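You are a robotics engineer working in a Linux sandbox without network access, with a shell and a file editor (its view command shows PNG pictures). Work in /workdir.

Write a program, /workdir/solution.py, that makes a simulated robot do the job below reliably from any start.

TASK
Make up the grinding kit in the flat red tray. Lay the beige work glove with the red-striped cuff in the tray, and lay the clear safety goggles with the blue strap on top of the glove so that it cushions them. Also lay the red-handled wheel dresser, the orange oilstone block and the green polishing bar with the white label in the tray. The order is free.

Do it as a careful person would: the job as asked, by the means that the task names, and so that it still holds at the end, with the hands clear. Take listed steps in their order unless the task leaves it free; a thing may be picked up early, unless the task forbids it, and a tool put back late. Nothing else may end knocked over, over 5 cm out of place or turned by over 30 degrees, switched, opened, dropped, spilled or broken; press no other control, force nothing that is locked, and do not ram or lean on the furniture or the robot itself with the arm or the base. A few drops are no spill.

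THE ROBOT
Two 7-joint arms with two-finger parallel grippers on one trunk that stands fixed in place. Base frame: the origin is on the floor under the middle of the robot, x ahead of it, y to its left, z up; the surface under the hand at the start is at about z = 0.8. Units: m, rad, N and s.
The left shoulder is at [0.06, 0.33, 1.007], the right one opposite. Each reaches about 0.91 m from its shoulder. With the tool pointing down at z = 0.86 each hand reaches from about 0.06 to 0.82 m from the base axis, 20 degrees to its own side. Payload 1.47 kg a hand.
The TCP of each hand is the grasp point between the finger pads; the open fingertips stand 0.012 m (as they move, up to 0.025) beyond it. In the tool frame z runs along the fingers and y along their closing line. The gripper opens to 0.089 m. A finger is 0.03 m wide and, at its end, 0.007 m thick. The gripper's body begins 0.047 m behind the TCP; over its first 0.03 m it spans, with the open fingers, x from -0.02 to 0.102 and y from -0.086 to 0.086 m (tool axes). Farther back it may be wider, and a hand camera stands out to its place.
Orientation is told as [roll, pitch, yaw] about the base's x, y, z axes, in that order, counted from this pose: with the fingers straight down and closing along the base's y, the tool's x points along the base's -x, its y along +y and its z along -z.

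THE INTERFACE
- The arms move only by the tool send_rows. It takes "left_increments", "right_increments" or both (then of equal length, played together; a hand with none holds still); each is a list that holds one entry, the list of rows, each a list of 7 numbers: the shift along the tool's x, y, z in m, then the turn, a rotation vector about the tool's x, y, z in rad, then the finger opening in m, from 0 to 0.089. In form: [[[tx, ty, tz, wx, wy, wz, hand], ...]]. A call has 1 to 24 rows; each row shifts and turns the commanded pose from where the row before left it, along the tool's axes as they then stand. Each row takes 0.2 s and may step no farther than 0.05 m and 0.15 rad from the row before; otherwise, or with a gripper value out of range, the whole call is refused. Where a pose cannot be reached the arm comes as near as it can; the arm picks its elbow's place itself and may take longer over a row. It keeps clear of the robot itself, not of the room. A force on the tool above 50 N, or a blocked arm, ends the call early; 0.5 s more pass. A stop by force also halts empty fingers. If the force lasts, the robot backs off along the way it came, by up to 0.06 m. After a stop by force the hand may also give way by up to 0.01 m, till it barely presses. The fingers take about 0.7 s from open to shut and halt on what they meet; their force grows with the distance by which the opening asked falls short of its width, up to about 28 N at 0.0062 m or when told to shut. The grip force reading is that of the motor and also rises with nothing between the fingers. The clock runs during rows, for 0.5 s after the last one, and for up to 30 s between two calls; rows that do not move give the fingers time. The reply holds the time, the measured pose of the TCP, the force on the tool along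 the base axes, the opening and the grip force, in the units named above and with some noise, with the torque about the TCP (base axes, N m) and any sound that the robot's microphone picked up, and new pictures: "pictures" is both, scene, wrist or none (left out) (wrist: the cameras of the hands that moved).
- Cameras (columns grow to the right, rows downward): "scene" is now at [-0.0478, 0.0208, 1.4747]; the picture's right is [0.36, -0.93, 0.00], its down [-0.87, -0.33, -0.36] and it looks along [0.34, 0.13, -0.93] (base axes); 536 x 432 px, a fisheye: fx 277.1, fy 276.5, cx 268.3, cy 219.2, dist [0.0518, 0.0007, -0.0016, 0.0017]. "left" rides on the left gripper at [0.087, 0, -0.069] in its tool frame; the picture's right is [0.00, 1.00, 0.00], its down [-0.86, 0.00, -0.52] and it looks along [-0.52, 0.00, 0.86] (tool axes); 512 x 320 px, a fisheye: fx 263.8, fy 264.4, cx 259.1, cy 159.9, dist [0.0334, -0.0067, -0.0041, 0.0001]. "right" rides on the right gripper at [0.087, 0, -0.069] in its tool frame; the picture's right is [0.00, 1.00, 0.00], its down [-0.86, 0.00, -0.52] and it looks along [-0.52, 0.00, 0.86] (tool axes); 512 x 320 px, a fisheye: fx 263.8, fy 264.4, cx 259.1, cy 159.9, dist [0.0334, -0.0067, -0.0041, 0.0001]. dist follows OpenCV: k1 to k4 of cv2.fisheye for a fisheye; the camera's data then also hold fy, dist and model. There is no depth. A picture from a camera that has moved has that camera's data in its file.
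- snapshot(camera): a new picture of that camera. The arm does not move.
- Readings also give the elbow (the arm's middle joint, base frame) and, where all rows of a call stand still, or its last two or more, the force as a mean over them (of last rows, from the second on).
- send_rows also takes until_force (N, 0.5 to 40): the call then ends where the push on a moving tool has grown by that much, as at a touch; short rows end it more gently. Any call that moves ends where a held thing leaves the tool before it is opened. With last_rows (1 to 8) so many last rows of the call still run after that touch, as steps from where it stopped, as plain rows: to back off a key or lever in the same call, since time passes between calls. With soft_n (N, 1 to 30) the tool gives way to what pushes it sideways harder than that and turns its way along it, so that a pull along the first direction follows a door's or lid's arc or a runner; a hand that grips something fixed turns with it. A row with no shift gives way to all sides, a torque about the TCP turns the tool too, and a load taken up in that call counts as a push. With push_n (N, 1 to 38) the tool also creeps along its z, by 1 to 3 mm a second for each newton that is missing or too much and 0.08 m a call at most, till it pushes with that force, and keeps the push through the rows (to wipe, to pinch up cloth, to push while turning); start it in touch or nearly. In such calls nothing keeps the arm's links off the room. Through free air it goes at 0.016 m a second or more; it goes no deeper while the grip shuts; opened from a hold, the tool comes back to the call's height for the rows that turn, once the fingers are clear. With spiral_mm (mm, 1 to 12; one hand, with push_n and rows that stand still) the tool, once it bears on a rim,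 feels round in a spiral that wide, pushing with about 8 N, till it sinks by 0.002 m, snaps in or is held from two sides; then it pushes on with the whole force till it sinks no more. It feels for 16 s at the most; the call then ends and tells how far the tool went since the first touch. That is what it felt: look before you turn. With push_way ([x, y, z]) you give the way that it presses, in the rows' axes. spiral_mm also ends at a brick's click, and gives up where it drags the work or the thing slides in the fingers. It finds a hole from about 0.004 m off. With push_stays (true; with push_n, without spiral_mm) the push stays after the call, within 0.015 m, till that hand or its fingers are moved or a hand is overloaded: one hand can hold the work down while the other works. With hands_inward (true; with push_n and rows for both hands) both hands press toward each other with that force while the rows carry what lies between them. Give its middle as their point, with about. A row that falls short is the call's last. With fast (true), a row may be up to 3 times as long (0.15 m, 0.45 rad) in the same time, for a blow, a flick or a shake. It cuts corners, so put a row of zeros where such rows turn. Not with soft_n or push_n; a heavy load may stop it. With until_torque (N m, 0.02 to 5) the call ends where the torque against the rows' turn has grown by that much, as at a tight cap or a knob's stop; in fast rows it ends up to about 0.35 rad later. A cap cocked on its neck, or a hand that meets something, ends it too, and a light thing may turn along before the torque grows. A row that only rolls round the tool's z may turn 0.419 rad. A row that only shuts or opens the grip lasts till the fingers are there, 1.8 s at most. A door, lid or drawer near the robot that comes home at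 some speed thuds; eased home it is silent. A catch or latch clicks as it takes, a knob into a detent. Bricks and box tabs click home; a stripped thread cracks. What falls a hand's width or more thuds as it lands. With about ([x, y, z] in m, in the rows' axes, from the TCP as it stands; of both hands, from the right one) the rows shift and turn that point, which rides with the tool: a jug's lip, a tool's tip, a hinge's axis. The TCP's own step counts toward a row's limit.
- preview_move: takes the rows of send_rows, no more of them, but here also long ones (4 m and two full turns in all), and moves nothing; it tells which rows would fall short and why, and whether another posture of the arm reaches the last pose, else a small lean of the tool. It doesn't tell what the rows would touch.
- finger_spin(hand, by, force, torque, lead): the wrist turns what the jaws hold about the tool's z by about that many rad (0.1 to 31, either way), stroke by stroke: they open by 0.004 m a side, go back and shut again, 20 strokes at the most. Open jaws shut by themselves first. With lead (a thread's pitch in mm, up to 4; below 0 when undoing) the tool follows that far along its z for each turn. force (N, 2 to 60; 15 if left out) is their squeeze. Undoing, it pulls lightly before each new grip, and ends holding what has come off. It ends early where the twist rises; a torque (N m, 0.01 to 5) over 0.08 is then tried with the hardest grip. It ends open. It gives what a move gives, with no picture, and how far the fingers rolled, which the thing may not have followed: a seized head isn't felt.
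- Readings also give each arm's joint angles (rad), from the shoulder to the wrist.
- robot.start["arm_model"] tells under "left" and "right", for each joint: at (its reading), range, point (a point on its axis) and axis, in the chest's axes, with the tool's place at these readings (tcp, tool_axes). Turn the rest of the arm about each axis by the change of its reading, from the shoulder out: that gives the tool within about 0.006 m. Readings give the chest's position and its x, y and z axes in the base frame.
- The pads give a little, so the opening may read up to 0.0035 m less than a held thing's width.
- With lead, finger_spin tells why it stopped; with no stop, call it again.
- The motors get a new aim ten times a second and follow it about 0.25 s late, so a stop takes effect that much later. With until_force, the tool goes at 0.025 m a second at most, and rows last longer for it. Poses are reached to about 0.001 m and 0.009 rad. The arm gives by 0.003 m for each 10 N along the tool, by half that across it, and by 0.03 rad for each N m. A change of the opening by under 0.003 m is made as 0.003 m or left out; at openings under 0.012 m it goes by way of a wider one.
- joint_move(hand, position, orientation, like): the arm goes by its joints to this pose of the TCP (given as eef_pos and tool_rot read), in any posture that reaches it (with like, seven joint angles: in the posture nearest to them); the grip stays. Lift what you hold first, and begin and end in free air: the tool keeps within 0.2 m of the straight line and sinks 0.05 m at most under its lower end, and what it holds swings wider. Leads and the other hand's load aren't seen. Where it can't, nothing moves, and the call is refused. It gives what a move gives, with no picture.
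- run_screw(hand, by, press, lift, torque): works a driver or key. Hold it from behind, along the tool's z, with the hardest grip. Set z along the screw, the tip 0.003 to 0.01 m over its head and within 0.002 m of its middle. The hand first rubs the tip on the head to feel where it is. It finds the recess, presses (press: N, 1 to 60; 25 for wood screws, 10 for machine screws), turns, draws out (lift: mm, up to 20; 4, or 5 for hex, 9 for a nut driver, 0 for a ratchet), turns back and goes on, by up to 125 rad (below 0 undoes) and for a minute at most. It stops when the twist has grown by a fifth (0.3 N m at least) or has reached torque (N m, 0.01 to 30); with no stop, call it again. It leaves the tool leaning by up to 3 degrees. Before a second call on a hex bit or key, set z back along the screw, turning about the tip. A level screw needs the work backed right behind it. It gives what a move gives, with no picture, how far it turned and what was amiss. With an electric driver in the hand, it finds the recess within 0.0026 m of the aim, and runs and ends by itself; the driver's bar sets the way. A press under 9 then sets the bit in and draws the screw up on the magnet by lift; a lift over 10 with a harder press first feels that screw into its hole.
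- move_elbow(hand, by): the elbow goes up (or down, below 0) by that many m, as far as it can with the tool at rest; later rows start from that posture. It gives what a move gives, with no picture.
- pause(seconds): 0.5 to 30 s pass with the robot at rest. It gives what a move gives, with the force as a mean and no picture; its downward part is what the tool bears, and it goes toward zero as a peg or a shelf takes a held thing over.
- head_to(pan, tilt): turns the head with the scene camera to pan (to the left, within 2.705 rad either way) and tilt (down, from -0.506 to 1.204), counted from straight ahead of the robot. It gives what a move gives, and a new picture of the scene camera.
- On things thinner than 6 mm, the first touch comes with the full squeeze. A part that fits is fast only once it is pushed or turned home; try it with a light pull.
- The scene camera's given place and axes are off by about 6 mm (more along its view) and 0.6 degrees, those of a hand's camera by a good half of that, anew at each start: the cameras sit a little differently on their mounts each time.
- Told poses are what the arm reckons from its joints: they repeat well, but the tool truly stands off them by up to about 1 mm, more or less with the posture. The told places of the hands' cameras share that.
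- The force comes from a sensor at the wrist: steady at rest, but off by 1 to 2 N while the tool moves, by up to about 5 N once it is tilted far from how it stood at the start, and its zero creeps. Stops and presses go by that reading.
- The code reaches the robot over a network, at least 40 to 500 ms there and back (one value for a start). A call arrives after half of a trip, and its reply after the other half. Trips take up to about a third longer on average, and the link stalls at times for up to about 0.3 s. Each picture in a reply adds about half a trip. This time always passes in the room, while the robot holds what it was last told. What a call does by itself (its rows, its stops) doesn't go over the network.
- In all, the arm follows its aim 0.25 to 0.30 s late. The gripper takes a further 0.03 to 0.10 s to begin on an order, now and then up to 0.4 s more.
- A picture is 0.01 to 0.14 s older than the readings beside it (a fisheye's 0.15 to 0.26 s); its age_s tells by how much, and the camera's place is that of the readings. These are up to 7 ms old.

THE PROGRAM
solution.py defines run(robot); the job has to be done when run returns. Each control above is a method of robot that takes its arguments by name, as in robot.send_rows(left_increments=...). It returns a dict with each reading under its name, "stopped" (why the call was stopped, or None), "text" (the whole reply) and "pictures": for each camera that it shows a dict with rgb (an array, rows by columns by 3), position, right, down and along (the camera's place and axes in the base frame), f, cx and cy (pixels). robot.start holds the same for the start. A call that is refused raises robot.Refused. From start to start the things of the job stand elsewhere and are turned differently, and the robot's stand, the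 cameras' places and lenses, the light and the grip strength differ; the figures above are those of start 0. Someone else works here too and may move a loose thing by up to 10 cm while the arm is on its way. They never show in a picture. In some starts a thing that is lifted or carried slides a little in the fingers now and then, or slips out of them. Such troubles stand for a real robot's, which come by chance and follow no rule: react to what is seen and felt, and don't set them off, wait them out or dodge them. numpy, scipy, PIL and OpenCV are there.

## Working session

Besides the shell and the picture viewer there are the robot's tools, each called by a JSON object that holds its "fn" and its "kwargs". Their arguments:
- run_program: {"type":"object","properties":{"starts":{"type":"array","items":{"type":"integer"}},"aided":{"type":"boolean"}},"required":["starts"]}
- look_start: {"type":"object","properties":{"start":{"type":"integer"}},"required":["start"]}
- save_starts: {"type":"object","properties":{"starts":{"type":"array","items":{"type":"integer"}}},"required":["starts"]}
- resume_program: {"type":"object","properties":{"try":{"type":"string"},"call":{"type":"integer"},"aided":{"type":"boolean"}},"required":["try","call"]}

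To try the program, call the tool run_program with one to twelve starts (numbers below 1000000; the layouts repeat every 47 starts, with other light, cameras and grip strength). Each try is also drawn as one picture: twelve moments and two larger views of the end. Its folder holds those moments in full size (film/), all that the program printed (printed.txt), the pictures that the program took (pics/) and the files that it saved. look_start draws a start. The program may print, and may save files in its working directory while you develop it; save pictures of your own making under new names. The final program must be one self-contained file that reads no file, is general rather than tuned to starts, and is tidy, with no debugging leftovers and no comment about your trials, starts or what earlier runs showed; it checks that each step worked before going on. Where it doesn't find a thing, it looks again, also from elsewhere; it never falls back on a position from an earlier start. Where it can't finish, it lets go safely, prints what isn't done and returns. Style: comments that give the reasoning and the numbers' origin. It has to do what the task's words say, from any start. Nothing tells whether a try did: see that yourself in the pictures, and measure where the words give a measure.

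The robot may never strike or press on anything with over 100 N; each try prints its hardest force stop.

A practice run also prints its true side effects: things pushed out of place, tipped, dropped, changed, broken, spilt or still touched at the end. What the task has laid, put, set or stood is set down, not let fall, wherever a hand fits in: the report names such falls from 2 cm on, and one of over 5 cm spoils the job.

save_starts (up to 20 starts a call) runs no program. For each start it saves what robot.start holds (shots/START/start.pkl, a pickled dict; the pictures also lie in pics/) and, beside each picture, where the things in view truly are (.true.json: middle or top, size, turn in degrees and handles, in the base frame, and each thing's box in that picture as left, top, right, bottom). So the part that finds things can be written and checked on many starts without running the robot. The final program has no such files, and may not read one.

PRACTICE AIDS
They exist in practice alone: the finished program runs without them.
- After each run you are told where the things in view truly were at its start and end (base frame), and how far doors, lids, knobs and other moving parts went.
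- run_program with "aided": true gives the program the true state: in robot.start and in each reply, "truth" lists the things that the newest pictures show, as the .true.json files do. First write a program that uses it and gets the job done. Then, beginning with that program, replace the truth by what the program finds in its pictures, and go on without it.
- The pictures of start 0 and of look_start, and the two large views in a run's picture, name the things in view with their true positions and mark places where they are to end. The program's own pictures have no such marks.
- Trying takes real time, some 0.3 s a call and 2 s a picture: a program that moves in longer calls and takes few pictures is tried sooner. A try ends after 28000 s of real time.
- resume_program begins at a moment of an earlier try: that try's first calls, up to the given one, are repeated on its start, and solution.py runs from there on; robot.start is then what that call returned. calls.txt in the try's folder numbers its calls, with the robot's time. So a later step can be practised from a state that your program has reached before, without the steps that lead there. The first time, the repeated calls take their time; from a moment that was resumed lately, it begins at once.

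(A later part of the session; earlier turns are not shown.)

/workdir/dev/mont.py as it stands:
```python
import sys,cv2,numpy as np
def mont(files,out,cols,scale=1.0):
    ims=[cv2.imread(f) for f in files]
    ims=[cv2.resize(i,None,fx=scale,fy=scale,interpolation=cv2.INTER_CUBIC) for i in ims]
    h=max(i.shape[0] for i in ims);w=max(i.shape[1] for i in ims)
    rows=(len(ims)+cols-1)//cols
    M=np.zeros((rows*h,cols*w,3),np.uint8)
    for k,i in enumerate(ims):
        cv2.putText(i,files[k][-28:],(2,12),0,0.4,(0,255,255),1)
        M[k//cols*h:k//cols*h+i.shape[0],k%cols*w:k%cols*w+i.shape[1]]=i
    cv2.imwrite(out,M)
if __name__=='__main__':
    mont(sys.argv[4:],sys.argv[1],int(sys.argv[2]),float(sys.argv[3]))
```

```bash
cd /workdir; ls runs; sed -n '/^def run/,$p' runs/008_start*/solution.py | head -70; cut -c1-200 runs/008_start*/printed.txt | sed 's/ q \[[^]]*\]//; s/ T \[[^]]*\]//' | head -40
```

```text
002_start3
003_start9
004_start3
005_start7
006_start7
007_start16
008_start10
009_start3
010_start144
010_start3
010_start50
010_start97
011_start0
012_start0
def run(robot):
    b=B(robot); h='left'
    c,yaw,ax,ay=gframe(b)
    RV=lambda ax:np.stack([ax,np.cross(-Z,ax),-Z],1)
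    b.jm(h,c+Z,RV(ax),like=[0,-0.2,0,2,0,1.3,1.5]); b.show(h,'jm')
    Rr=Rv(np.cross(-Z,ax)*0.65)@RV(-ax)
    b.jm('right',c-0.22*ax+0.90*Z,Rr,like=[1,0.5,0,1.6,0,1,2.5]); b.show('right','jm')
    def flap(side,phi_end,f=8):
        c,yaw,ax,ay=gframe(b); out=side*ay; edge=0.077 if side>0 else 0.071
        c=c+0.8*Z
        O=c+(edge+0.008)*out+0.006*Z; I=O+0.02*Z-np.sqrt(0.088**2-0.02**2)*out
        p,R,w=tips_pose(I,O,ax)
        b.go(h,p+0.035*Z,R,w=w); b.grip(h,w,2)
        b.go(h,p-0.006*Z,R,step=0.004,until_force=3); b.show(h,'touch')
        poses=[tips_pose(I,O,ax)]*4+[tips_pose(I,O-s*out,ax) for s in (0.004,0.008,0.012,0.012)]
        b.up(robot.send_rows(left_increments=[path_rows(poses)],push_n=f)); b.show(h,'squeeze'); tr(b)
        O=O-0.012*out; H=O-(edge-0.027)*out+0.007*Z
        r=np.linalg.norm(O-H); p0=-np.arcsin(0.007/r)
        n=int((phi_end-p0)/0.1)
        poses=[tips_pose(I,H+(r-0.004*k/n)*(np.cos(a)*out+np.sin(a)*Z),ax) for k,a in enumerate(np.linspace(p0,phi_end,n+1))]
        b.up(robot.send_rows(left_increments=[path_rows(poses)],push_n=f)); b.show(h,'rolled'); b.snap('right'); tr(b)
        b.w[h]=poses[-1][2]
        p,R=b.pose(h)
        b.go(h,p+0.012*(np.cos(phi_end)*out+np.sin(phi_end)*Z),R,step=0.004); b.show(h,'off')
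        b.go(h,H+0.075*Z+0.005*out,RV(ax),w=0.089,step=0.01); b.show(h,'up'); b.snap('right'); b.snap(h); tr(b)
        return H,out,ax
    def flatten(H,out,ax):
        b.go(h,H+0.015*out+0.042*Z,RV(ax),w=0.089,step=0.01)
        b.go(h,H+0.07*out+0.035*Z,RV(ax),step=0.01); b.show(h,'flat'); b.snap('right'); tr(b)
        b.go(h,H+0.07*out+0.07*Z,RV(ax))
    for side,phi in ((-1,0.6),(1,0.9),(-1,1.35)):
        print('=====',side,phi)
        H,out,ax=flap(side,phi)
        if phi<1.3: flatten(H,out,ax)
    R=RV(ax)
    b.go(h,H+0.042*Z+0.005*out,R,step=0.006,until_force=4); b.show(h,'straddle')
    b.grip(h,0.0); b.show(h,'grip'); b.snap('right'); tr(b)
    p,R=b.pose(h)
    for dz,do in ((0.05,-0.02),(0.10,-0.06),(0.13,-0.06)):
        b.go(h,p+dz*Z+do*out,R,step=0.01); b.show(h,'lift'); b.snap('right'); tr(b)
    b.up(robot.pause(seconds=1)); b.show(h,'pause'); b.snap(h); b.snap('scene')
    for dz,do in ((0.085,-0.06),(0.06,-0.025),(0.03,-0.005),(0.002,0.0)):
        b.go(h,p+dz*Z+do*out,R,step=0.008); b.show(h,'lower'); b.snap('right'); tr(b)
    b.grip(h,0.089,2); b.show(h,'open'); tr(b)
    flatten(H,out,ax); b.snap(h); tr(b)
jm t 5.7 p [0.5393, 0.4022, 0.9999] r [0.0, 0.002, -1.499] F [-0.1, 0.1, 0.1] w 0.0889 g 0.1 STOP None
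jm t 11.6 p [0.554, 0.1824, 0.9006] r [0.0, -0.649, 1.644] F [0.0, 0.0, 0.0] w 0.0889 g 0.0 STOP None
===== -1 0.6
touch t 17.8 p [0.5776, 0.4043, 0.8274] r [-0.232, -0.004, -1.501] F [-0.3, 0.3, 0.9] w 0.0889 g 0.7 STOP stopped in row 11 (lef
squeeze t 20.0 p [0.575, 0.4045, 0.8309] r [-0.262, 0.0, -1.501] F [1.8, 0.7, 6.5] w 0.0785 g 9.7 STOP None
   TRUTH work gloves [0.536, 0.402, 0.813] 94.0 0 [0.8, 0.827]
rolled t 22.2 p [0.5641, 0.4036, 0.8515] r [0.169, 0.0, -1.501] F [2.8, 0.5, 12.6] w 0.0655 g 7.1 STOP None
   TRUTH work gloves [0.532, 0.402, 0.823] 93.0 0 [0.788, 0.859]
off t 24.8 p [0.5688, 0.4039, 0.8516] r [0.145, 0.002, -1.501] F [-0.3, -0.2, 0.9] w 0.0629 g 0.7 STOP stopped in row 3 (left 
up t 26.7 p [0.5668, 0.4048, 0.8885] r [0.004, 0.0, -1.501] F [-0.1, 0.1, -0.4] w 0.0889 g 0.0 STOP None
   TRUTH work gloves [0.535, 0.403, 0.813] 93.0 0 [0.8, 0.826]
flat t 31.2 p [0.6325, 0.4084, 0.8472] r [-0.002, -0.002, -1.501] F [-0.1, -0.1, 0.1] w 0.0889 g 0.1 STOP None
   TRUTH work gloves [0.535, 0.403, 0.813] 93.0 0 [0.8, 0.826]
===== 1 0.9
touch t 40.4 p [0.4895, 0.4004, 0.8274] r [0.231, 0.001, -1.522] F [-0.8, 0.0, 0.2] w 0.0889 g 0.4 STOP stopped in row 11 (le
squeeze t 43.2 p [0.4957, 0.401, 0.8302] r [0.278, -0.002, -1.515] F [-4.6, -0.1, 8.5] w 0.0788 g 10.9 STOP None
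   TRUTH work gloves [0.541, 0.403, 0.813] 93.0 0 [0.8, 0.826]
rolled t 46.5 p [0.5224, 0.4025, 0.8575] r [-0.41, 0.0, -1.512] F [-2.8, -0.3, 16.2] w 0.0603 g 9.2 STOP None
   TRUTH work gloves [0.556, 0.403, 0.822] 92.0 0 [0.778, 0.865]
off t 48.6 p [0.5121, 0.4011, 0.8589] r [-0.422, -0.002, -1.518] F [-0.7, 0.4, 1.4] w 0.0577 g 0.0 STOP stopped in row 4 (le
up t 50.5 p [0.507, 0.4019, 0.888] r [0.0, 0.0, -1.518] F [0.0, -0.1, -0.2] w 0.0884 g 0.1 STOP None
   TRUTH work gloves [0.548, 0.402, 0.813] 91.0 0 [0.8, 0.826]
flat t 55.1 p [0.4424, 0.398, 0.8477] r [0.0, 0.0, -1.517] F [0.0, 0.2, -0.2] w 0.0884 g 0.2 STOP None
   TRUTH work gloves [0.548, 0.402, 0.813] 91.0 0 [0.8, 0.826]
===== -1 1.35
touch t 62.6 p [0.5872, 0.4035, 0.8275] r [-0.23, 0.0, -1.553] F [0.4, 0.2, 1.1] w 0.0889 g 0.3 STOP stopped in row 11 (left h
squeeze t 64.8 p [0.5839, 0.4029, 0.8312] r [-0.26, -0.003, -1.552] F [2.6, -0.2, 6.9] w 0.0785 g 9.7 STOP None
   TRUTH work gloves [0.543, 0.402, 0.813] 91.0 0 [0.8, 0.826]
rolled t 68.8 p [0.5527, 0.4036, 0.8608] r [0.608, -0.002, -1.553] F [0.6, 0.1, 1.3] w 0.0452 g 0.1 STOP stopped in row 15 (le
   TRUTH work gloves [0.53, 0.403, 0.826] 90.0 0 [0.783, 0.869]
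off t 70.9 p [0.5543, 0.4026, 0.8704] r [0.606, -0.002, -1.553] F [0.0, 0.0, -1.0] w 0.0452 g 0.0 STOP None
up t 72.9 p [0.5772, 0.4035, 0.8885] r [-0.002, -0.004, -1.553] F [0.0, 0.3, -0.2] w 0.0889 g 0.0 STOP None
   TRUTH work gloves [0.53, 0.403, 0.826] 90.0 0 [0.783, 0.869]
straddle t 76.0 p [0.5757, 0.4021, 0.8548] r [0.0, 0.009, -1.554] F [-0.1, 0.0, 0.0] w 0.0889 g 0.1 STOP None
grip t 78.1 p [0.5759, 0.4026, 0.8574] r [-0.002, 0.007, -1.557] F [-1.6, -0.1, 3.6] w 0.0372 g 26.2 STOP None
   TRUTH work gloves [0.533, 0.403, 0.826] 90.0 0 [0.784, 0.869]
lift t 80.6 p [0.5555, 0.4015, 0.9048] r [-0.002, 0.009, -1.557] F [-0.2, 0.1, -1.2] w 0.0296 g 26.3 STOP None
   TRUTH work gloves [0.529, 0.401, 0.854] 91.0 42 [0.799, 0.91]
lift t 83.3 p [0.516, 0.4017, 0.9575] r [0.003, 0.002, -1.557] F [0.3, -0.1, -1.2] w 0.0291 g 26.5 STOP None
   TRUTH work gloves [0.513, 0.403, 0.88] 91.0 73 [0.798, 0.962]
```

```bash
cd /workdir; for r in 002 003 004 005 006 007; do echo "#### $r"; sed -n '/^def run/,$p' runs/${r}_start*/solution.py | cut -c1-170| head -32; cut -c1-200 runs/${r}_start*/printed.txt | sed 's/ q \[[^]]*\]//; s/ T \[[^]]*\]//; s/STOP None//; s/TRUTH work gloves//' | cut -c1-110 | head -24; done
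```

```text
#### 002
def run(robot):
    b=B(robot); h='left'
    print(robot.start.get('truth'))
    g=b.truth['work gloves']; c=np.array(g['centre']); yaw=np.radians(g['yaw'])
    o=b.go(h,[c[0]-0.02,c[1],1.0],DOWN); b.show(h,'over'); print(o['text'])
    b.snap(h,'glove')
    b.grip(h,0.0); b.show(h,'shut')
    ax=np.array([np.cos(yaw),np.sin(yaw),0]); ay=np.array([-np.sin(yaw),np.cos(yaw),0])
    for u,v in [(0,0),(-0.09,0),(0.09,0),(0.2-0.4,0.0)]:
        p=c+u*ax+v*ay
        b.go(h,[p[0],p[1],0.875],DOWN); b.show(h,f'above {u} {v}')
        o=b.go(h,[p[0],p[1],0.815],DOWN,step=0.004,until_force=3); b.show(h,'touch3'); print(o['text'])
        b.snap(h,'touch')
        o=b.go(h,[p[0],p[1],0.815],DOWN,step=0.002,until_force=12); b.show(h,'touch15')
        b.snap(h,'touch')
        b.go(h,[p[0],p[1],0.875],DOWN); b.show(h,'up')
    b.go(h,[c[0],c[1],1.0],DOWN,w=0.089)
    g=b.truth['safety goggles']; c=np.array(g['centre'])
    b.go(h,[c[0]-0.05,c[1],0.97],DOWN); b.show(h,'gog'); b.snap(h,'gog')
    for a in (-0.8,-1.6,-2.4,-3.2,-4.0,-4.8):
        R=Rz(a)@DOWN
        b.go(h,c*[1,1,0]+[0,0,0.96]+0.03*R[:,0],R); b.show(h,'gog'); b.snap(h,'gog')
[{'name': 'work gloves', 'centre': [0.417, 0.233, 0.813], 'size': [0.27, 0.161, 0.026], 'yaw': 174.0, 'tilt': 
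over t 1.1 p [0.3976, 0.2328, 1.0] r [0.002, 0.002, 0.0] F [0.3, 0.2, -0.4] w 0.0888 g 0.1 
clock: 1.1
left_eef_pos: [0.3976, 0.2328, 1.0]
left_tool_rot: [0.002, 0.002, 0.0]
left_force: [0.3, 0.2, -0.4]
left_wrist_torque: [-0.04, 0.05, 0.01]
left_width: 0.0888
left_grasp_force: 0.1
left_joint angles: [1.126, -0.574, -0.696, 2.339, -0.374, 1.286, -2.517]
left_elbow: [0.036, 0.458, 1.275]
right_eef_pos: [0.3637, -0.1454, 1.0898]
right_tool_rot: [0.0, 0.0, 0.0]
right_force: [0.0, 0.1, 0.0]
right_wrist_torque: [-0.01, 0.0, 0.0]
right_width: 0.0888
right_grasp_force: 0.1
right_joint angles: [1.025, -0.45, -0.368, 2.089, -0.159, 1.478, -2.436]
right_elbow: [0.0332, -0.4111, 1.292]
left joints allow a turn about the tool's z of: [1.396, -6.283]
chest position: [-0.0, -0.0001, 1.0071]
chest axes: [[1.0, 0.0, -0.0001], [0.0, 1.0, 0.0], [0.0001, 0.0, 1.0]]
head pan, tilt: [0.339, 0.852]
shut t 3.4 p [0.3975, 0.2328, 1.0004] r [0.0, 0.0, 0.0] F [0.3, 0.1, -0.2] w 0.0 g 22.8 
#### 003
def run(robot):
    b=B(robot); h='left'
    g=b.truth['work gloves']; c=np.array(g['centre']); yaw=np.radians(g['yaw'])
    ax=np.array([np.cos(yaw),np.sin(yaw),0]); ay=np.array([-np.sin(yaw),np.cos(yaw),0])
    R=Rz(yaw+np.pi/2)@DOWN
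    b.jm(h,[c[0],c[1],1.0],Rz(np.pi)@DOWN,like=[0,-0.2,0,2,0,1.3,0]); b.show(h,'jm')
    b.grip(h,0.0)
    def probe(u,v,R):
        g=b.truth['work gloves']; c=np.array(g['centre'])
        p=c+u*ax+v*ay
        b.go(h,[p[0],p[1],0.857],R)
        o=b.go(h,[p[0],p[1],0.828],R,step=0.004,until_force=2.5)
        z=o[h+'_eef_pos'][2]-0.8248; q=np.array(o[h+'_eef_pos'])-c
        print('probe %.3f %.3f (%.4f %.4f) h %.4f'%(u,v,q@ax,q@ay,z),o[h+'_force'],b.truth['work gloves']['centre'],b.truth['work gloves']['yaw'],bool(o['stopped']))
        b.go(h,[p[0],p[1],0.857],R)
        return z
    R=Rz(yaw+np.pi/2+np.pi/2*(1 if np.cos(yaw)>0 else -1))@DOWN
    b.go(h,[c[0],c[1],0.9],R); b.show(h)
    for u in (-0.115,-0.07,-0.03,0.02,0.06,0.10):
        for sg in (1,-1):
            for v in np.arange(0.035,0.1,0.007):
                if probe(u,sg*v,R)<0.005: break
    R=Rz(np.pi/2)@R
    b.go(h,None,R); b.show(h)
    for v in (0.0,0.04,-0.04):
        for sg in (1,-1):
            for u in np.arange(0.10,0.16,0.007):
                if probe(sg*u,v,R)<0.005: break
    b.go(h,[c[0],c[1],1.0],R)
jm t 3.8 p [0.5307, 0.3816, 0.9995] r [0.003, -0.003, -3.138] F [0.1, 0.1, -0.3] w 0.0889 g 0.0 
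 t 6.7 p [0.5316, 0.3817, 0.8997] r [-0.004, 0.007, -3.09] F [0.4, 0.0, 0.5] w 0.0 g 22.7 
probe -0.115 0.035 (-0.1147 0.0353) h 0.0255 [-0.3, 0.2, 0.5] [0.531, 0.381, 0.813] 2.0 True
probe -0.115 0.042 (-0.1142 0.0413) h 0.0255 [0.1, -0.3, 0.4] [0.532, 0.381, 0.813] 2.0 True
probe -0.115 0.049 (-0.1146 0.0486) h 0.0258 [0.0, 0.0, 0.8] [0.532, 0.381, 0.813] 2.0 True
probe -0.115 0.056 (-0.1150 0.0554) h 0.0256 [0.0, -0.1, 0.5] [0.532, 0.381, 0.813] 2.0 True
probe -0.115 0.063 (-0.1147 0.0630) h 0.0257 [0.2, -0.1, 0.3] [0.532, 0.381, 0.813] 2.0 True
probe -0.115 0.070 (-0.1150 0.0704) h 0.0255 [-0.3, 0.1, 0.9] [0.532, 0.381, 0.813] 2.0 True
probe -0.115 0.077 (-0.1148 0.0770) h 0.0180 [0.3, 0.0, 0.1] [0.532, 0.381, 0.813] 2.0 True
probe -0.115 0.084 (-0.1156 0.0845) h 0.0031 [0.2, 0.1, 0.0] [0.532, 0.381, 0.813] 2.0 False
probe -0.115 -0.035 (-0.1147 -0.0349) h 0.0257 [0.1, 0.0, 0.4] [0.533, 0.381, 0.813] 2.0 True
probe -0.115 -0.042 (-0.1147 -0.0426) h 0.0256 [0.0, 0.1, 0.4] [0.533, 0.381, 0.813] 2.0 True
probe -0.115 -0.049 (-0.1144 -0.0490) h 0.0257 [0.0, 0.2, 0.5] [0.533, 0.381, 0.813] 2.0 True
probe -0.115 -0.056 (-0.1148 -0.0563) h 0.0257 [-0.1, 0.0, 0.4] [0.533, 0.381, 0.813] 2.0 True
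probe -0.115 -0.063 (-0.1151 -0.0641) h 0.0258 [-0.1, -0.1, 0.5] [0.533, 0.381, 0.813] 2.0 True
probe -0.115 -0.070 (-0.1142 -0.0699) h 0.0256 [0.3, 0.2, 0.7] [0.533, 0.381, 0.813] 2.0 True
probe -0.115 -0.077 (-0.1144 -0.0773) h 0.0257 [0.1, -0.1, 0.5] [0.533, 0.381, 0.813] 2.0 True
probe -0.115 -0.084 (-0.1145 -0.0844) h 0.0179 [0.0, -0.2, 0.6] [0.533, 0.381, 0.813] 2.0 True
probe -0.115 -0.091 (-0.1149 -0.0907) h 0.0028 [0.2, 0.0, -0.1] [0.533, 0.381, 0.813] 2.0 False
probe -0.070 0.035 (-0.0690 0.0357) h 0.0259 [0.0, 0.1, 0.5] [0.533, 0.381, 0.813] 2.0 True
probe -0.070 0.042 (-0.0694 0.0426) h 0.0257 [-0.2, 0.1, 0.4] [0.533, 0.381, 0.813] 2.0 True
probe -0.070 0.049 (-0.0699 0.0489) h 0.0256 [-0.1, 0.0, 0.4] [0.533, 0.381, 0.813] 2.0 True
probe -0.070 0.056 (-0.0700 0.0560) h 0.0259 [-0.1, 0.1, 0.5] [0.533, 0.381, 0.813] 2.0 True
probe -0.070 0.063 (-0.0698 0.0634) h 0.0258 [0.0, 0.0, 0.8] [0.533, 0.381, 0.813] 2.0 True
#### 004
def run(robot):
    b=B(robot); h='left'
    def frame():
        g=b.truth['work gloves']; c=np.array(g['centre'])*[1,1,0]; yaw=np.radians(g['yaw'])
        return c,yaw,np.array([np.cos(yaw),np.sin(yaw),0]),np.array([-np.sin(yaw),np.cos(yaw),0])
    Z=np.array([0,0,1.])
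    c,yaw,ax,ay=frame()
    R=Rz(np.pi)@DOWN
    b.jm(h,c+Z,R,like=[0,-0.2,0,2,0,1.3,0]); b.show(h,'jm')
    # pinch
    b.go(h,c+0.86*Z,R,w=0.05)
    b.go(h,c+0.83*Z,R,step=0.004,until_force=3); b.show(h,'touch w=.05')
    b.grip(h,0.05,3,push_n=8); b.show(h,'push')
    b.grip(h,0.0,6,push_n=8); b.show(h,'pinch')
    b.go(h,c+0.87*Z,R); b.show(h,'lift'); b.snap(h); tr(b)
    # drag with open fingers
    b.go(h,c+0.87*Z,R,w=0.089); b.grip(h,0.089,3)
    b.go(h,c+0.83*Z,R,step=0.004,until_force=3); b.show(h,'touch w=.089')
    b.grip(h,0.089,3,push_n=6); b.show(h,'push')
    p,_=b.pose(h)
    o=b.go(h,p+[0.05,0,0],Rz(0.1)@R,step=0.01,push_n=6); b.show(h,'drag'); b.snap(h); tr(b)
    p,R1=b.pose(h); b.go(h,p+0.04*Z,R1)
    c,yaw,ax,ay=frame()
    # corner grip at the cuff
    d=(ax+ay)/2**.5
    p=c-0.135*ax-0.076*ay+0.02*d
    R=Rz(np.arctan2(d[1],d[0]))@DOWN
    b.go(h,p+0.87*Z,R); b.show(h,'above corner')
    b.go(h,p+0.822*Z,R,step=0.005,until_force=4); b.show(h,'corner'); b.snap(h)
    b.grip(h,0.0); b.show(h,'shut'); b.snap(h); tr(b)
    p,_=b.pose(h); b.go(h,p+0.02*Z,R,step=0.005); b.show(h,'lift'); b.snap(h); tr(b)
    b.go(h,p,R,step=0.005,until_force=5); b.grip(h,0.089); b.go(h,p+0.1*Z,R); b.snap(h); tr(b)
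jm t 4.0 p [0.4173, 0.2326, 0.9995] r [-0.002, 0.0, -3.14] F [0.1, 0.3, -0.1] w 0.0888 g 0.0 
touch w=.05 t 7.5 p [0.4171, 0.2331, 0.8492] r [0.002, 0.0, 3.14] F [-0.5, -0.2, 0.8] w 0.05 g 0.3 STOP stoppe
push t 9.1 p [0.4174, 0.2329, 0.8489] r [0.0, 0.0, 3.142] F [-4.8, 0.8, 10.5] w 0.0508 g 1.8 
pinch t 12.0 p [0.4178, 0.2334, 0.8506] r [0.0, 0.0, -3.14] F [-1.3, 2.4, 8.7] w 0.0 g 22.2 
lift t 13.1 p [0.4157, 0.2326, 0.8663] r [0.002, 0.0, -3.14] F [0.0, 0.2, -0.2] w 0.0 g 22.6 STOP stopped in r
    [0.42, 0.225, 0.813] 174.0 0 [0.8, 0.826]
touch w=.089 t 19.6 p [0.4169, 0.233, 0.8385] r [0.0, -0.002, -3.14] F [-0.3, 0.2, 0.7] w 0.0888 g 0.2 STOP st
push t 21.1 p [0.417, 0.2329, 0.8383] r [0.0, 0.0, -3.14] F [-3.0, 0.6, 6.6] w 0.0892 g 1.0 
drag t 23.0 p [0.4664, 0.2329, 0.8385] r [0.0, -0.002, -3.047] F [-2.6, -0.8, 4.9] w 0.0888 g 0.9 
    [0.46, 0.225, 0.813] 177.0 0 [0.8, 0.826]
above corner t 26.7 p [0.5847, 0.2808, 0.8705] r [-0.002, 0.0, -2.409] F [0.0, 0.2, 0.0] w 0.0888 g 0.0 
corner t 29.6 p [0.5828, 0.2797, 0.8211] r [-0.004, -0.002, -2.409] F [0.2, 0.0, 0.2] w 0.0888 g 0.1 
shut t 32.0 p [0.5845, 0.28, 0.8255] r [0.0, 0.002, -2.409] F [0.4, 1.3, 3.3] w 0.0188 g 7.9 STOP stopped in r
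    [0.431, 0.211, 0.813] 174.0 0 [0.8, 0.826]
lift t 34.4 p [0.5845, 0.2803, 0.8445] r [0.0, 0.002, -2.409] F [0.1, 0.3, -0.2] w 0.0 g 21.6 
    [0.428, 0.209, 0.813] 174.0 0 [0.8, 0.826]
    [0.428, 0.209, 0.813] 174.0 0 [0.8, 0.826]
L above t 42.6 p [0.439, 0.3181, 0.9007] r [-0.005, -0.005, -1.67] F [0.1, 0.3, -0.2] w 0.0888 g 0.1 
R above t 45.5 p [0.4164, 0.1001, 0.9491] r [-0.002, 0.349, -1.675] F [-0.3, 0.4, -0.3] w 0.0888 g 0.0 
down t 51.6 p [0.4389, 0.3176, 0.8169] r [-0.002, -0.002, -1.674] F [0.0, 0.5, 0.0] w 0.0888 g 0.0 
down t 51.6 p [0.4163, 0.0998, 0.8199] r [0.0, 0.351, -1.676] F [0.0, 0.1, -0.2] w 0.0888 g 0.0 
in t 56.1 p [0.4375, 0.3013, 0.8173] r [0.007, 0.004, -1.674] F [0.1, 0.6, 0.0] w 0.0888 g 0.1 STOP stopped in
in t 56.1 p [0.4184, 0.1164, 0.8201] r [0.0, 0.351, -1.674] F [-0.6, -0.7, 0.3] w 0.0888 g 0.1 STOP stopped in
    [0.432, 0.214, 0.813] 172.0 0 [0.8, 0.826]
#### 005
def run(robot):
    b=B(robot); h='left'
    def frame():
        g=b.truth['work gloves']; c=np.array(g['centre'])*[1,1,0]; yaw=np.radians(g['yaw'])
        return c,yaw,np.array([np.cos(yaw),np.sin(yaw),0]),np.array([-np.sin(yaw),np.cos(yaw),0])
    Z=np.array([0,0,1.])
    c,yaw,ax,ay=frame()
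    R=Rz(yaw-np.pi/2)@DOWN
    b.up(robot.head_to(pan=0.3,tilt=0.95))
    b.jm(h,c+Z,R,like=[0,-0.2,0,2,0,1.3,1.5]); b.show(h,'jm')
    for u,f in ((0.0,10),(-0.06,18)):
        c,yaw,ax,ay=frame(); c=c+u*ax
        b.go(h,c+0.86*Z,R,w=0.089); b.grip(h,0.089,3)
        b.go(h,c+0.83*Z,R,step=0.004,until_force=3); b.show(h,'touch')
        b.grip(h,0.089,3,push_n=f); b.show(h,'push')
        b.grip(h,0.0,6,push_n=f); b.show(h,'pinch'); b.snap(h); tr(b)
        b.go(h,c+0.88*Z,R,step=0.01); b.show(h,'lift'); b.snap(h); tr(b)
        if b.s['left_width']>0.005:
            b.go(h,c+1.0*Z,R,step=0.01); b.show(h,'lift'); b.snap(h); b.snap('scene'); b.snap('right'); tr(b)
            return
    # two hands
    c,yaw,ax,ay=frame(); c=c-0.005*ax
    if ay[1]<0: ay=-ay
    a=np.arctan2(ay[1],ay[0])
    Rl=Rz(a+np.pi)@DOWN   # camera outward
    Rr=Rv(np.cross(-Z,ay)*0.35)@Rz(a+np.pi)@DOWN  # camera inward, leaning
    b.go(h,c+0.11*ay+0.9*Z,Rl,w=0.02); b.show(h,'L above')
    b.grip('right',0.02)
    b.jm('right',c-0.11*ay+0.95*Z,Rr,like=[1,0.5,0,1.6,0,1,0]); b.show('right','R above')
    o=go2(b,c+0.11*ay+0.828*Z,Rl,c-0.105*ay+0.830*Z,Rr,20,until_force=5); b.show(h,'down'); b.show('right','down'); b.snap('left'); b.snap('right')
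    pl,_=b.pose('left'); pr,_=b.pose('right')
    o=go2(b,pl-0.03*ay,Rl,pr+0.03*ay,Rr,15,until_force=4); b.show(h,'in'); b.show('right','in'); tr(b)
jm t 6.8 p [0.5133, 0.2221, 0.9995] r [0.002, 0.006, -1.848] F [0.1, 0.0, -0.2] w 0.0887 g 0.0 
touch t 12.3 p [0.5128, 0.2215, 0.8384] r [-0.002, -0.004, -1.85] F [-0.7, 0.1, 0.8] w 0.0887 g 0.0 STOP stopp
push t 13.7 p [0.5143, 0.2213, 0.8377] r [-0.004, -0.002, -1.85] F [-2.2, -0.2, 10.4] w 0.0898 g 1.4 
pinch t 15.9 p [0.5147, 0.2217, 0.8507] r [0.0, 0.0, -1.85] F [0.0, 0.1, 0.0] w 0.0 g 22.4 STOP stopped in row
    [0.526, 0.219, 0.813] -16.0 0 [0.8, 0.826]
lift t 17.8 p [0.5134, 0.2218, 0.8804] r [0.002, 0.0, -1.85] F [0.0, -0.1, 0.1] w 0.0 g 22.3 
    [0.526, 0.219, 0.813] -16.0 0 [0.8, 0.826]
touch t 23.1 p [0.4679, 0.2355, 0.8383] r [0.0, 0.0, -1.85] F [0.2, 0.1, 0.7] w 0.0887 g 0.3 STOP stopped in r
push t 24.6 p [0.4684, 0.2354, 0.838] r [0.0, 0.0, -1.85] F [-8.3, 2.4, 18.9] w 0.0891 g 1.3 
pinch t 26.6 p [0.473, 0.2346, 0.8509] r [-0.005, 0.0, -1.85] F [-2.2, 1.4, 5.3] w 0.0286 g 0.0 STOP stopped i
    [0.532, 0.217, 0.813] -16.0 0 [0.8, 0.826]
lift t 28.2 p [0.4686, 0.235, 0.8721] r [0.002, 0.002, -1.85] F [0.0, 0.0, 0.1] w 0.0 g 21.1 STOP stopped in r
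    [0.535, 0.216, 0.813] -16.0 0 [0.8, 0.826]
L above t 30.4 p [0.5604, 0.3236, 0.8995] r [0.0, 0.0, -1.85] F [-0.1, 0.2, -0.2] w 0.0201 g 0.1 
R above t 35.3 p [0.5003, 0.1123, 0.95] r [-0.002, 0.349, -1.848] F [-0.1, -0.1, 0.2] w 0.0197 g 0.0 
down t 40.9 p [0.5601, 0.3231, 0.8274] r [0.0, 0.002, -1.85] F [0.2, 0.2, 0.1] w 0.0201 g 0.0 
down t 40.9 p [0.5011, 0.1144, 0.8298] r [-0.002, 0.349, -1.855] F [-0.1, 0.0, 0.0] w 0.0197 g 0.1 
in t 43.5 p [0.5583, 0.3174, 0.8277] r [0.0, 0.002, -1.85] F [0.1, 0.2, 0.0] w 0.0201 g 0.0 STOP stopped in ro
in t 43.5 p [0.5024, 0.1207, 0.8295] r [-0.002, 0.349, -1.855] F [-0.1, 0.1, -0.1] w 0.0197 g 0.0 STOP stopped
    [0.535, 0.216, 0.813] -16.0 0 [0.8, 0.826]
press t 45.9 p [0.5572, 0.3115, 0.8298] r [0.003, 0.005, -1.831] F [5.2, 12.1, -0.2] w 0.0204 g 0.9 
press t 45.9 p [0.5061, 0.1299, 0.8298] r [-0.007, 0.336, -1.852] F [-6.6, -13.8, 5.6] w 0.0204 g 2.0 
lift t 48.0 p [0.552, 0.2948, 0.8583] r [0.0, -0.005, -1.852] F [0.7, 1.2, 0.1] w 0.0201 g 0.3 
lift t 48.0 p [0.5089, 0.1421, 0.8603] r [0.0, 0.349, -1.854] F [-0.8, -1.5, 1.0] w 0.0201 g 0.1 
#### 006
def run(robot):
    b=B(robot); h='left'
    c,yaw,ax,ay=gframe(b)
    b.jm(h,c+Z,Rz(yaw+np.pi)@DOWN,like=[0,-0.2,0,2,0,1.3,0]); b.show(h,'jm')
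    for name,v,tilt,f in (('centre',0.0,0,10),('edge-',-0.034,0.2,6),('edge+',0.036,-0.2,6),('centre20',0.0,0,20)):
        c,yaw,ax,ay=gframe(b); c=c+v*ay-0.015*ax
        R=Rv(ax*tilt)@Rz(yaw+np.pi)@DOWN
        print('=====',name)
        b.go(h,c+0.865*Z,R,w=0.089); b.grip(h,0.089,2)
        b.go(h,c+0.82*Z,R,step=0.004,until_force=3); b.show(h,'touch'); b.snap(h)
        b.grip(h,0.089,3,push_n=f); b.show(h,'push')
        for w0,w1 in ((0.089,0.07),(0.07,0.04),(0.04,0.0)):
            o=b.up(robot.send_rows(left_increments=[close_rows(w0,w1,5)],push_n=f)); b.show(h,'pinch'); b.snap(h); tr(b)
            b.w[h]=w1
        p,R=b.pose(h)
        b.go(h,p+0.03*Z,R,step=0.01); b.show(h,'lift'); b.snap(h); tr(b)
        if b.s['left_width']>0.005:
            b.go(h,p+0.1*Z,R,step=0.01); b.show(h,'lift'); b.snap(h); b.snap('scene'); b.snap('right'); tr(b)
            b.go(h,p,R,step=0.005,until_force=4); b.grip(h,0.089,2); b.go(h,p+0.05*Z,R); b.snap(h); tr(b)
jm t 3.5 p [0.5137, 0.2223, 0.9995] r [0.002, -0.002, 2.864] F [-0.2, 0.1, 0.4] w 0.0887 g 0.1 
===== centre
touch t 9.2 p [0.4984, 0.2258, 0.8384] r [-0.002, 0.0, 2.861] F [0.1, 1.1, 1.0] w 0.0887 g 0.1 STOP stopped in
push t 11.1 p [0.4984, 0.2254, 0.8381] r [-0.002, 0.002, 2.859] F [-3.9, 0.7, 10.4] w 0.0891 g 0.5 
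pinch t 13.1 p [0.5001, 0.2252, 0.8453] r [0.0, 0.003, 2.859] F [-1.2, 0.8, 3.0] w 0.0677 g 0.2 STOP stopped i
    [0.513, 0.222, 0.813] -16.0 0 [0.8, 0.826]
pinch t 15.8 p [0.5016, 0.2225, 0.8509] r [0.01, 0.014, 2.854] F [-0.1, -1.1, 1.2] w 0.0377 g 0.2 STOP stopped
    [0.516, 0.225, 0.813] -16.0 0 [0.8, 0.826]
pinch t 19.2 p [0.5037, 0.2229, 0.8506] r [0.002, 0.015, 2.85] F [-1.1, 2.0, 10.1] w 0.0 g 18.4 
    [0.515, 0.214, 0.813] -16.0 0 [0.8, 0.826]
lift t 20.9 p [0.5021, 0.2223, 0.8616] r [0.005, 0.016, 2.85] F [0.0, 0.1, 0.0] w 0.0 g 3.4 STOP stopped in ro
    [0.515, 0.214, 0.813] -16.0 0 [0.8, 0.826]
===== edge-
touch t 26.2 p [0.4904, 0.1852, 0.847] r [-0.202, 0.0, 2.864] F [0.1, 0.4, -0.3] w 0.0884 g 0.0 STOP stopped i
push t 28.0 p [0.4914, 0.187, 0.8411] r [-0.199, -0.002, 2.864] F [-0.5, -0.4, 0.8] w 0.0887 g 0.8 
pinch t 29.9 p [0.4912, 0.1871, 0.8393] r [-0.195, 0.0, 2.862] F [0.1, -0.7, 1.0] w 0.0704 g 0.9 
    [0.519, 0.225, 0.813] -18.0 0 [0.8, 0.826]
pinch t 32.5 p [0.4918, 0.1844, 0.8456] r [-0.204, 0.0, 2.86] F [-1.8, -2.0, 6.5] w 0.0405 g 8.1 
    [0.523, 0.237, 0.814] -18.0 0 [0.799, 0.83]
pinch t 35.7 p [0.4924, 0.1833, 0.8512] r [-0.201, 0.006, 2.859] F [-0.4, -3.1, 8.0] w 0.0275 g 25.8 
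    [0.525, 0.241, 0.817] -17.0 0 [0.796, 0.837]
lift t 37.9 p [0.4909, 0.1859, 0.8764] r [-0.197, 0.0, 2.859] F [0.1, 0.3, 0.0] w 0.0 g 22.7 STOP stopped in r
    [0.524, 0.246, 0.813] -18.0 0 [0.8, 0.826]
===== edge+
#### 007
def run(robot):
    b=B(robot); h='left'
    c,yaw,ax,ay=gframe(b)
    b.jm(h,c+Z,np.stack([ax,np.cross(-Z,ax),-Z],1),like=[0,-0.2,0,2,0,1.3,1.5]); b.show(h,'jm')
    Rr=Rv(np.cross(-Z,ax)*0.65)@np.stack([-ax,np.cross(-Z,-ax),-Z],1)
    b.jm('right',c-0.17*ax-0.03*ay+0.90*Z,Rr,like=[1,0.5,0,1.6,0,1,2.5]); b.show('right','jm')
    V={'A':(10,[(0.089,0.25),(0.078,0.25),(0.066,0.05),(0.052,-0.15),(0.04,-0.25),(0.02,-0.25)]),
       'B':(10,[(0.062,0.36),(0.052,0.36),(0.046,0.05),(0.038,-0.25),(0.03,-0.45),(0.015,-0.45)]),
       'C':(16,[(0.089,0.26),(0.078,0.30),(0.066,0.34),(0.052,0.42),(0.04,0.5),(0.02,0.5)])}
    for name,(f,S) in V.items():
        c,yaw,ax,ay=gframe(b); w,t=S[0]
        P=c+(-0.079+w*np.cos(t))*ay+0.826*Z
        print('=====',name)
        p,R,_=edge_pose(P,-ay,ax,w,t)
        b.go(h,p+0.035*Z,R,w=w); b.grip(h,w,2)
        b.go(h,p-0.006*Z,R,step=0.004,until_force=3); b.show(h,'touch')
        b.grip(h,w,3,push_n=f); b.show(h,'push')
        for s0,s1 in zip(S[:-1],S[1:]):
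            poses=[edge_pose(P,-ay,ax,*s) for s in np.linspace(s0,s1,6)]
            o=b.up(robot.send_rows(left_increments=[path_rows(poses)],push_n=f)); b.show(h,'pinch'); b.snap('right'); tr(b)
            b.w[h]=s1[0]
        p,R=b.pose(h)
        b.go(h,p+0.03*Z,R,step=0.01); b.show(h,'lift'); b.snap('right'); tr(b)
        if b.s['left_width']>b.w[h]+0.003:
            b.go(h,p+0.1*Z,R,step=0.01); b.show(h,'lift'); b.snap('right'); tr(b)
            b.go(h,p,R,step=0.005,until_force=4); b.grip(h,0.089,2); b.go(h,p+0.05*Z,R); tr(b)
jm t 5.6 p [0.431, 0.3051, 1.0002] r [-0.004, 0.005, -1.609] F [-0.2, 0.1, -0.4] w 0.0889 g 0.1 
jm t 11.2 p [0.4553, 0.1339, 0.9001] r [-0.002, -0.651, 1.534] F [0.2, 0.0, 0.2] w 0.0889 g 0.0 
===== A
touch t 16.7 p [0.4706, 0.3036, 0.8265] r [-0.246, -0.002, -1.602] F [-0.3, -0.4, 0.6] w 0.0889 g 0.0 STOP sto
push t 18.0 p [0.47, 0.3036, 0.8255] r [-0.255, -0.002, -1.602] F [-1.0, 0.9, 11.1] w 0.0892 g 0.8 
pinch t 19.6 p [0.4671, 0.3036, 0.8301] r [-0.246, -0.002, -1.602] F [1.3, 1.0, 8.2] w 0.0811 g 13.1 
    [0.431, 0.305, 0.814] 88.0 0 [0.8, 0.828]
pinch t 21.4 p [0.4618, 0.3036, 0.8432] r [-0.044, 0.002, -1.601] F [3.3, -0.3, 14.4] w 0.0676 g 11.9 
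    [0.424, 0.306, 0.819] 88.0 0 [0.793, 0.846]
pinch t 23.9 p [0.4485, 0.3039, 0.8505] r [0.164, 0.0, -1.6] F [0.9, 1.0, 13.8] w 0.0528 g 8.0 
    [0.41, 0.307, 0.822] 86.0 0 [0.79, 0.855]
pinch t 26.1 p [0.4405, 0.3038, 0.8465] r [0.269, 0.002, -1.604] F [0.1, -0.2, 2.7] w 0.0408 g 0.0 STOP stoppe
    [0.412, 0.307, 0.813] 87.0 0 [0.8, 0.826]
pinch t 28.5 p [0.4376, 0.3036, 0.8463] r [0.292, -0.002, -1.604] F [5.4, 0.1, 10.8] w 0.0216 g 4.2 
    [0.411, 0.307, 0.813] 87.0 0 [0.8, 0.826]
lift t 29.7 p [0.4325, 0.3044, 0.8594] r [0.265, 0.005, -1.605] F [-0.2, 0.3, -0.5] w 0.0195 g 0.0 STOP stoppe
    [0.407, 0.307, 0.813] 87.0 0 [0.8, 0.826]
===== B
touch t 35.6 p [0.4647, 0.3041, 0.8336] r [-0.36, 0.005, -1.623] F [-0.5, 0.4, 1.1] w 0.0619 g 0.1 STOP stoppe
push t 36.9 p [0.4647, 0.304, 0.833] r [-0.365, 0.003, -1.623] F [0.9, -0.8, 9.7] w 0.0629 g 3.4 
pinch t 38.5 p [0.4609, 0.3042, 0.8363] r [-0.368, 0.0, -1.623] F [-0.3, -0.5, 10.8] w 0.0528 g 3.4 
    [0.407, 0.307, 0.813] 87.0 0 [0.8, 0.826]
pinch t 41.0 p [0.4537, 0.3044, 0.8476] r [-0.047, 0.002, -1.623] F [1.4, 0.1, 13.8] w 0.0473 g 5.7 
    [0.407, 0.307, 0.818] 86.0 0 [0.795, 0.842]
```

```bash
cd /workdir; grep probe runs/003_start9/printed.txt | awk '{printf "%s %s h%s | ", $2,$3,$7; if ($7<0.005) printf "\n"}' | sed -E 's/[-0-9.]+ [-0-9.]+ h0.02[56][0-9] \| //g'; grep probe runs/003_start9/printed.txt | tail -42 | awk '{printf "%s %s h%s | ", $2,$3,$7; if ($7<0.005) printf "\n"}'; ls runs/008_start10/pics | head -50 | tr '\n' ' '; ls dev/v | tr '\n' ' '
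```

```text
-0.115 0.077 h0.0180 | -0.115 0.084 h0.0031 | 
-0.115 -0.084 h0.0179 | -0.115 -0.091 h0.0028 | 
-0.070 0.084 h0.0179 | -0.070 0.091 h0.0031 | 
-0.070 -0.084 h0.0180 | -0.070 -0.091 h0.0031 | 
-0.030 0.084 h0.0177 | -0.030 0.091 h0.0029 | 
-0.030 -0.084 h0.0176 | -0.030 -0.091 h0.0031 | 
0.020 0.091 h0.0177 | 0.020 0.098 h0.0031 | 
0.020 -0.084 h0.0179 | 0.020 -0.091 h0.0035 | 
0.060 0.091 h0.0023 | 
0.060 -0.077 h0.0236 | 0.060 -0.084 h0.0179 | 0.060 -0.091 h0.0029 | 
0.100 0.070 h0.0038 | 
0.100 -0.077 h0.0176 | 0.100 -0.084 h0.0147 | 0.100 -0.091 h0.0024 | 
0.142 0.000 h0.0177 | 0.149 0.000 h0.0032 | 
-0.149 0.000 h0.0178 | -0.156 0.000 h0.0034 | 
0.142 0.040 h0.0178 | 0.149 0.040 h0.0039 | 
-0.149 0.040 h0.0179 | -0.156 0.040 h0.0026 | 
0.142 -0.040 h0.0174 | 0.149 -0.040 h0.0024 | 
-0.149 -0.040 h0.0178 | -0.156 -0.040 h0.0028 | 
-0.107 0.000 h0.0257 | -0.114 0.000 h0.0258 | -0.121 0.000 h0.0258 | -0.128 0.000 h0.0254 | -0.135 0.000 h0.0257 | -0.142 0.000 h0.0255 | -0.149 0.000 h0.0178 | -0.156 0.000 h0.0034 | 
0.100 0.040 h0.0257 | 0.107 0.040 h0.0256 | 0.114 0.040 h0.0256 | 0.121 0.040 h0.0258 | 0.128 0.040 h0.0254 | 0.135 0.040 h0.0257 | 0.142 0.040 h0.0178 | 0.149 0.040 h0.0039 | 
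-0.100 0.040 h0.0256 | -0.107 0.040 h0.0256 | -0.114 0.040 h0.0256 | -0.121 0.040 h0.0258 | -0.128 0.040 h0.0257 | -0.135 0.040 h0.0256 | -0.142 0.040 h0.0256 | -0.149 0.040 h0.0179 | -0.156 0.040 h0.0026 | 
0.100 -0.040 h0.0258 | 0.107 -0.040 h0.0259 | 0.114 -0.040 h0.0257 | 0.121 -0.040 h0.0257 | 0.128 -0.040 h0.0257 | 0.135 -0.040 h0.0258 | 0.142 -0.040 h0.0174 | 0.149 -0.040 h0.0024 | 
-0.100 -0.040 h0.0257 | -0.107 -0.040 h0.0259 | -0.114 -0.040 h0.0258 | -0.121 -0.040 h0.0258 | -0.128 -0.040 h0.0258 | -0.135 -0.040 h0.0257 | -0.142 -0.040 h0.0253 | -0.149 -0.040 h0.0178 | -0.156 -0.040 h0.0028 | 
000_left.json 000_left.png 000_right.json 000_right.png 000_scene.json 000_scene.png 011_right.json 011_right.png 015_right.json 015_right.png 016_left.json 016_left.png 020_right.json 020_right.png 029_right.json 029_right.png 033_right.json 033_right.png 034_left.json 034_left.png 038_right.json 038_right.png 047_right.json 047_right.png 050_right.json 050_right.png 051_left.json 051_left.png 055_right.json 055_right.png 057_right.json 057_right.png 060_right.json 060_right.png 062_right.json 062_right.png 064_left.json 064_left.png 065_scene.json 065_scene.png 067_right.json 067_right.png 069_right.json 069_right.png 072_right.json 072_right.png 074_right.json 074_right.png 079_right.json 079_right.png a.png b.png 
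```

```bash
cd /workdir; P=runs/008_start10/pics; python3 dev/mont.py dev/v/a.png 2 1.3 $P/011_right.png $P/029_right.png $P/047_right.png $P/050_right.png $P/055_right.png $P/051_left.png; cat dev/base.py | head -80; cat dev/xsec.py
```

```text
import numpy as np, cv2, pickle, time
from scipy.spatial.transform import Rotation as Rot
np.set_printoptions(precision=4,suppress=True,linewidth=160)
DOWN=np.diag([-1.,1.,-1.])
def from_rpy(r): return Rot.from_euler('xyz',r).as_matrix()@DOWN
def to_rpy(R): return Rot.from_matrix(R@DOWN).as_euler('xyz')
def Rz(a): return Rot.from_rotvec([0,0,a]).as_matrix()
def Rv(v): return Rot.from_rotvec(v).as_matrix()
class B:
    def __init__(s,robot):
        s.r=robot; s.s=robot.start; s.w={h:robot.start[h+'_width'] for h in('left','right')}; s.n=0
        s.truth={t['name']:t for t in robot.start.get('truth',[])} if isinstance(robot.start.get('truth'),list) else {}
    def up(s,o):
        s.s={**s.s,**o}
        for t in (o.get('truth') or []): s.truth[t['name']]=t
        return o
    def pose(s,h): return np.array(s.s[h+'_eef_pos']),from_rpy(s.s[h+'_tool_rot'])
    def show(s,h,tag=''):
        o=s.s
        print(tag,'t',o['clock'],'p',o[h+'_eef_pos'],'r',o[h+'_tool_rot'],'F',o[h+'_force'],'T',o[h+'_wrist_torque'],'w',o[h+'_width'],'g',o[h+'_grasp_force'],'q',o[h+'_joint angles'],'STOP' ,o['stopped'])
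    def go(s,h,p=None,R=None,w=None,step=0.04,turn=0.14,**kw):
        p0,R0=s.pose(h)
        p=p0 if p is None else np.array(p,float); R=R0 if R is None else R
        if w is not None: s.w[h]=w
        rv=Rot.from_matrix(R0.T@R).as_rotvec()
        n=int(max(1,np.ceil(np.linalg.norm(p-p0)/step),np.ceil(np.linalg.norm(rv)/turn)))
        rows=[[*map(float,(R0@Rv(rv*k/n)).T@(p-p0)/n),*map(float,rv/n),float(min(s.w[h],0.089))] for k in range(n)]
        for i in range(0,n,24):
            o=s.up(s.r.send_rows(**{h+'_increments':[rows[i:i+24]]},**kw))
            if o['stopped']: break
        return o
    def grip(s,h,w,n=1,**kw):
        s.w[h]=w
        return s.up(s.r.send_rows(**{h+'_increments':[[[0,0,0,0,0,0,w]]*n]},**kw))
    def jm(s,h,p,R,like=None):
        kw={} if like is None else {'like':list(map(float,like))}
        return s.up(s.r.joint_move(hand=h,position=list(map(float,p)),orientation=list(map(float,to_rpy(R))),**kw))
    def snap(s,c,tag=''):
        o=s.up(s.r.snapshot(camera=c)); s.n+=1
        pickle.dump(o,open(f'snap_{s.n:03d}_{c}_{tag}.pkl','wb'))
        return o
def rows_between(p0,R0,p1,R1,n,w):
    rv=Rot.from_matrix(R0.T@R1).as_rotvec()
    return [[*map(float,(R0@Rv(rv*k/n)).T@(np.array(p1)-p0)/n),*map(float,rv/n),float(w)] for k in range(n)]
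def go2(b,pl,Rl,pr,Rr,n,**kw):
    a=rows_between(*b.pose('left'),pl,Rl,n,b.w['left']); c=rows_between(*b.pose('right'),pr,Rr,n,b.w['right'])
    return b.up(b.r.send_rows(left_increments=[a],right_increments=[c],**kw))
def tr(b,n='work gloves'):
    t=b.truth[n]; print('   TRUTH',n,t['centre'],t['yaw'],t['tilt'],t['foot_top_z'])
Z=np.array([0,0,1.])
def ext(w): return np.sqrt(0.055**2-(w/2-0.009)**2)-0.0293
def gframe(b):
    g=b.truth['work gloves']; c=np.array(g['centre'])*[1,1,0]; yaw=np.radians(g['yaw'])
    return c,yaw,np.array([np.cos(yaw),np.sin(yaw),0]),np.array([-np.sin(yaw),np.cos(yaw),0])
def close_rows(w0,w1,n,side=0.0):
    ws=np.linspace(w0,w1,n+1)
    return [[0,float(side*(ws[k]-ws[k+1])/2),float(ext(ws[k])-ext(ws[k+1])),0,0,0,float(ws[k+1])] for k in range(n)]
def path_rows(poses):
    rows=[]
    for (p0,R0,_),(p1,R1,w) in zip(poses[:-1],poses[1:]):
        rows.append([*map(float,R0.T@(p1-p0)),*map(float,Rot.from_matrix(R0.T@R1).as_rotvec()),float(np.clip(w,0,0.089))])
    return rows
def edge_pose(P,out,xdir,w,t):
    # inner fingertip at P, outer finger lower by tilt t
    d=out*np.cos(t)-Z*np.sin(t); z=-out*np.sin(t)-Z*np.cos(t)
    R=np.stack([xdir,np.cross(z,xdir),z],1)
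    return P+d*w/2-z*ext(w),R,w
def tips_pose(I,O,xdir):
    d=O-I; w=np.linalg.norm(d); d=d/w
    z=np.cross(xdir,d); z=z if z[2]<0 else -z
    return (I+O)/2-z*ext(w),np.stack([xdir,np.cross(z,xdir),z],1),w
from cam import *
def xsec(c,centre,yaw,u,half=(0.12,0.07),res=0.0004,z0=0.85):
    v=np.arange(-half[0],half[0],res);z=np.arange(half[1],-half[1],-res)
    V,Zz=np.meshgrid(v,z)
    P=np.stack([centre[0]+u*np.cos(yaw)-V*np.sin(yaw),centre[1]+u*np.sin(yaw)+V*np.cos(yaw),Zz+z0],-1)
    uv=project(c,P).astype(np.float32)
    o=cv2.remap(c['rgb'],uv[...,0],uv[...,1],cv2.INTER_CUBIC)
    o=np.clip(o*1.3,0,255).astype(np.uint8)
    return cv2.addWeighted(o,0.75,grid(o,half,res),0.25,0)
if __name__=='__main__':
    L=[('011',0.431,0.305,88),('013',0.426,0.306,88),('016',0.414,0.307,86),('035',0.407,0.307,86),('037',0.406,0.307,86),('042',0.405,0.308,86),('058',0.393,0.309,86),('061',0.384,0.311,86),('063',0.381,0.309,82)]
    ims=[xsec(load(f'../runs/007_start16/pics/{n}_right.png'),(x,y),np.radians(a),-0.13,z0=0.86) for n,x,y,a in L]
    save('v/a.png',np.vstack([np.hstack(ims[i:i+3]) for i in (0,3,6)]))
```

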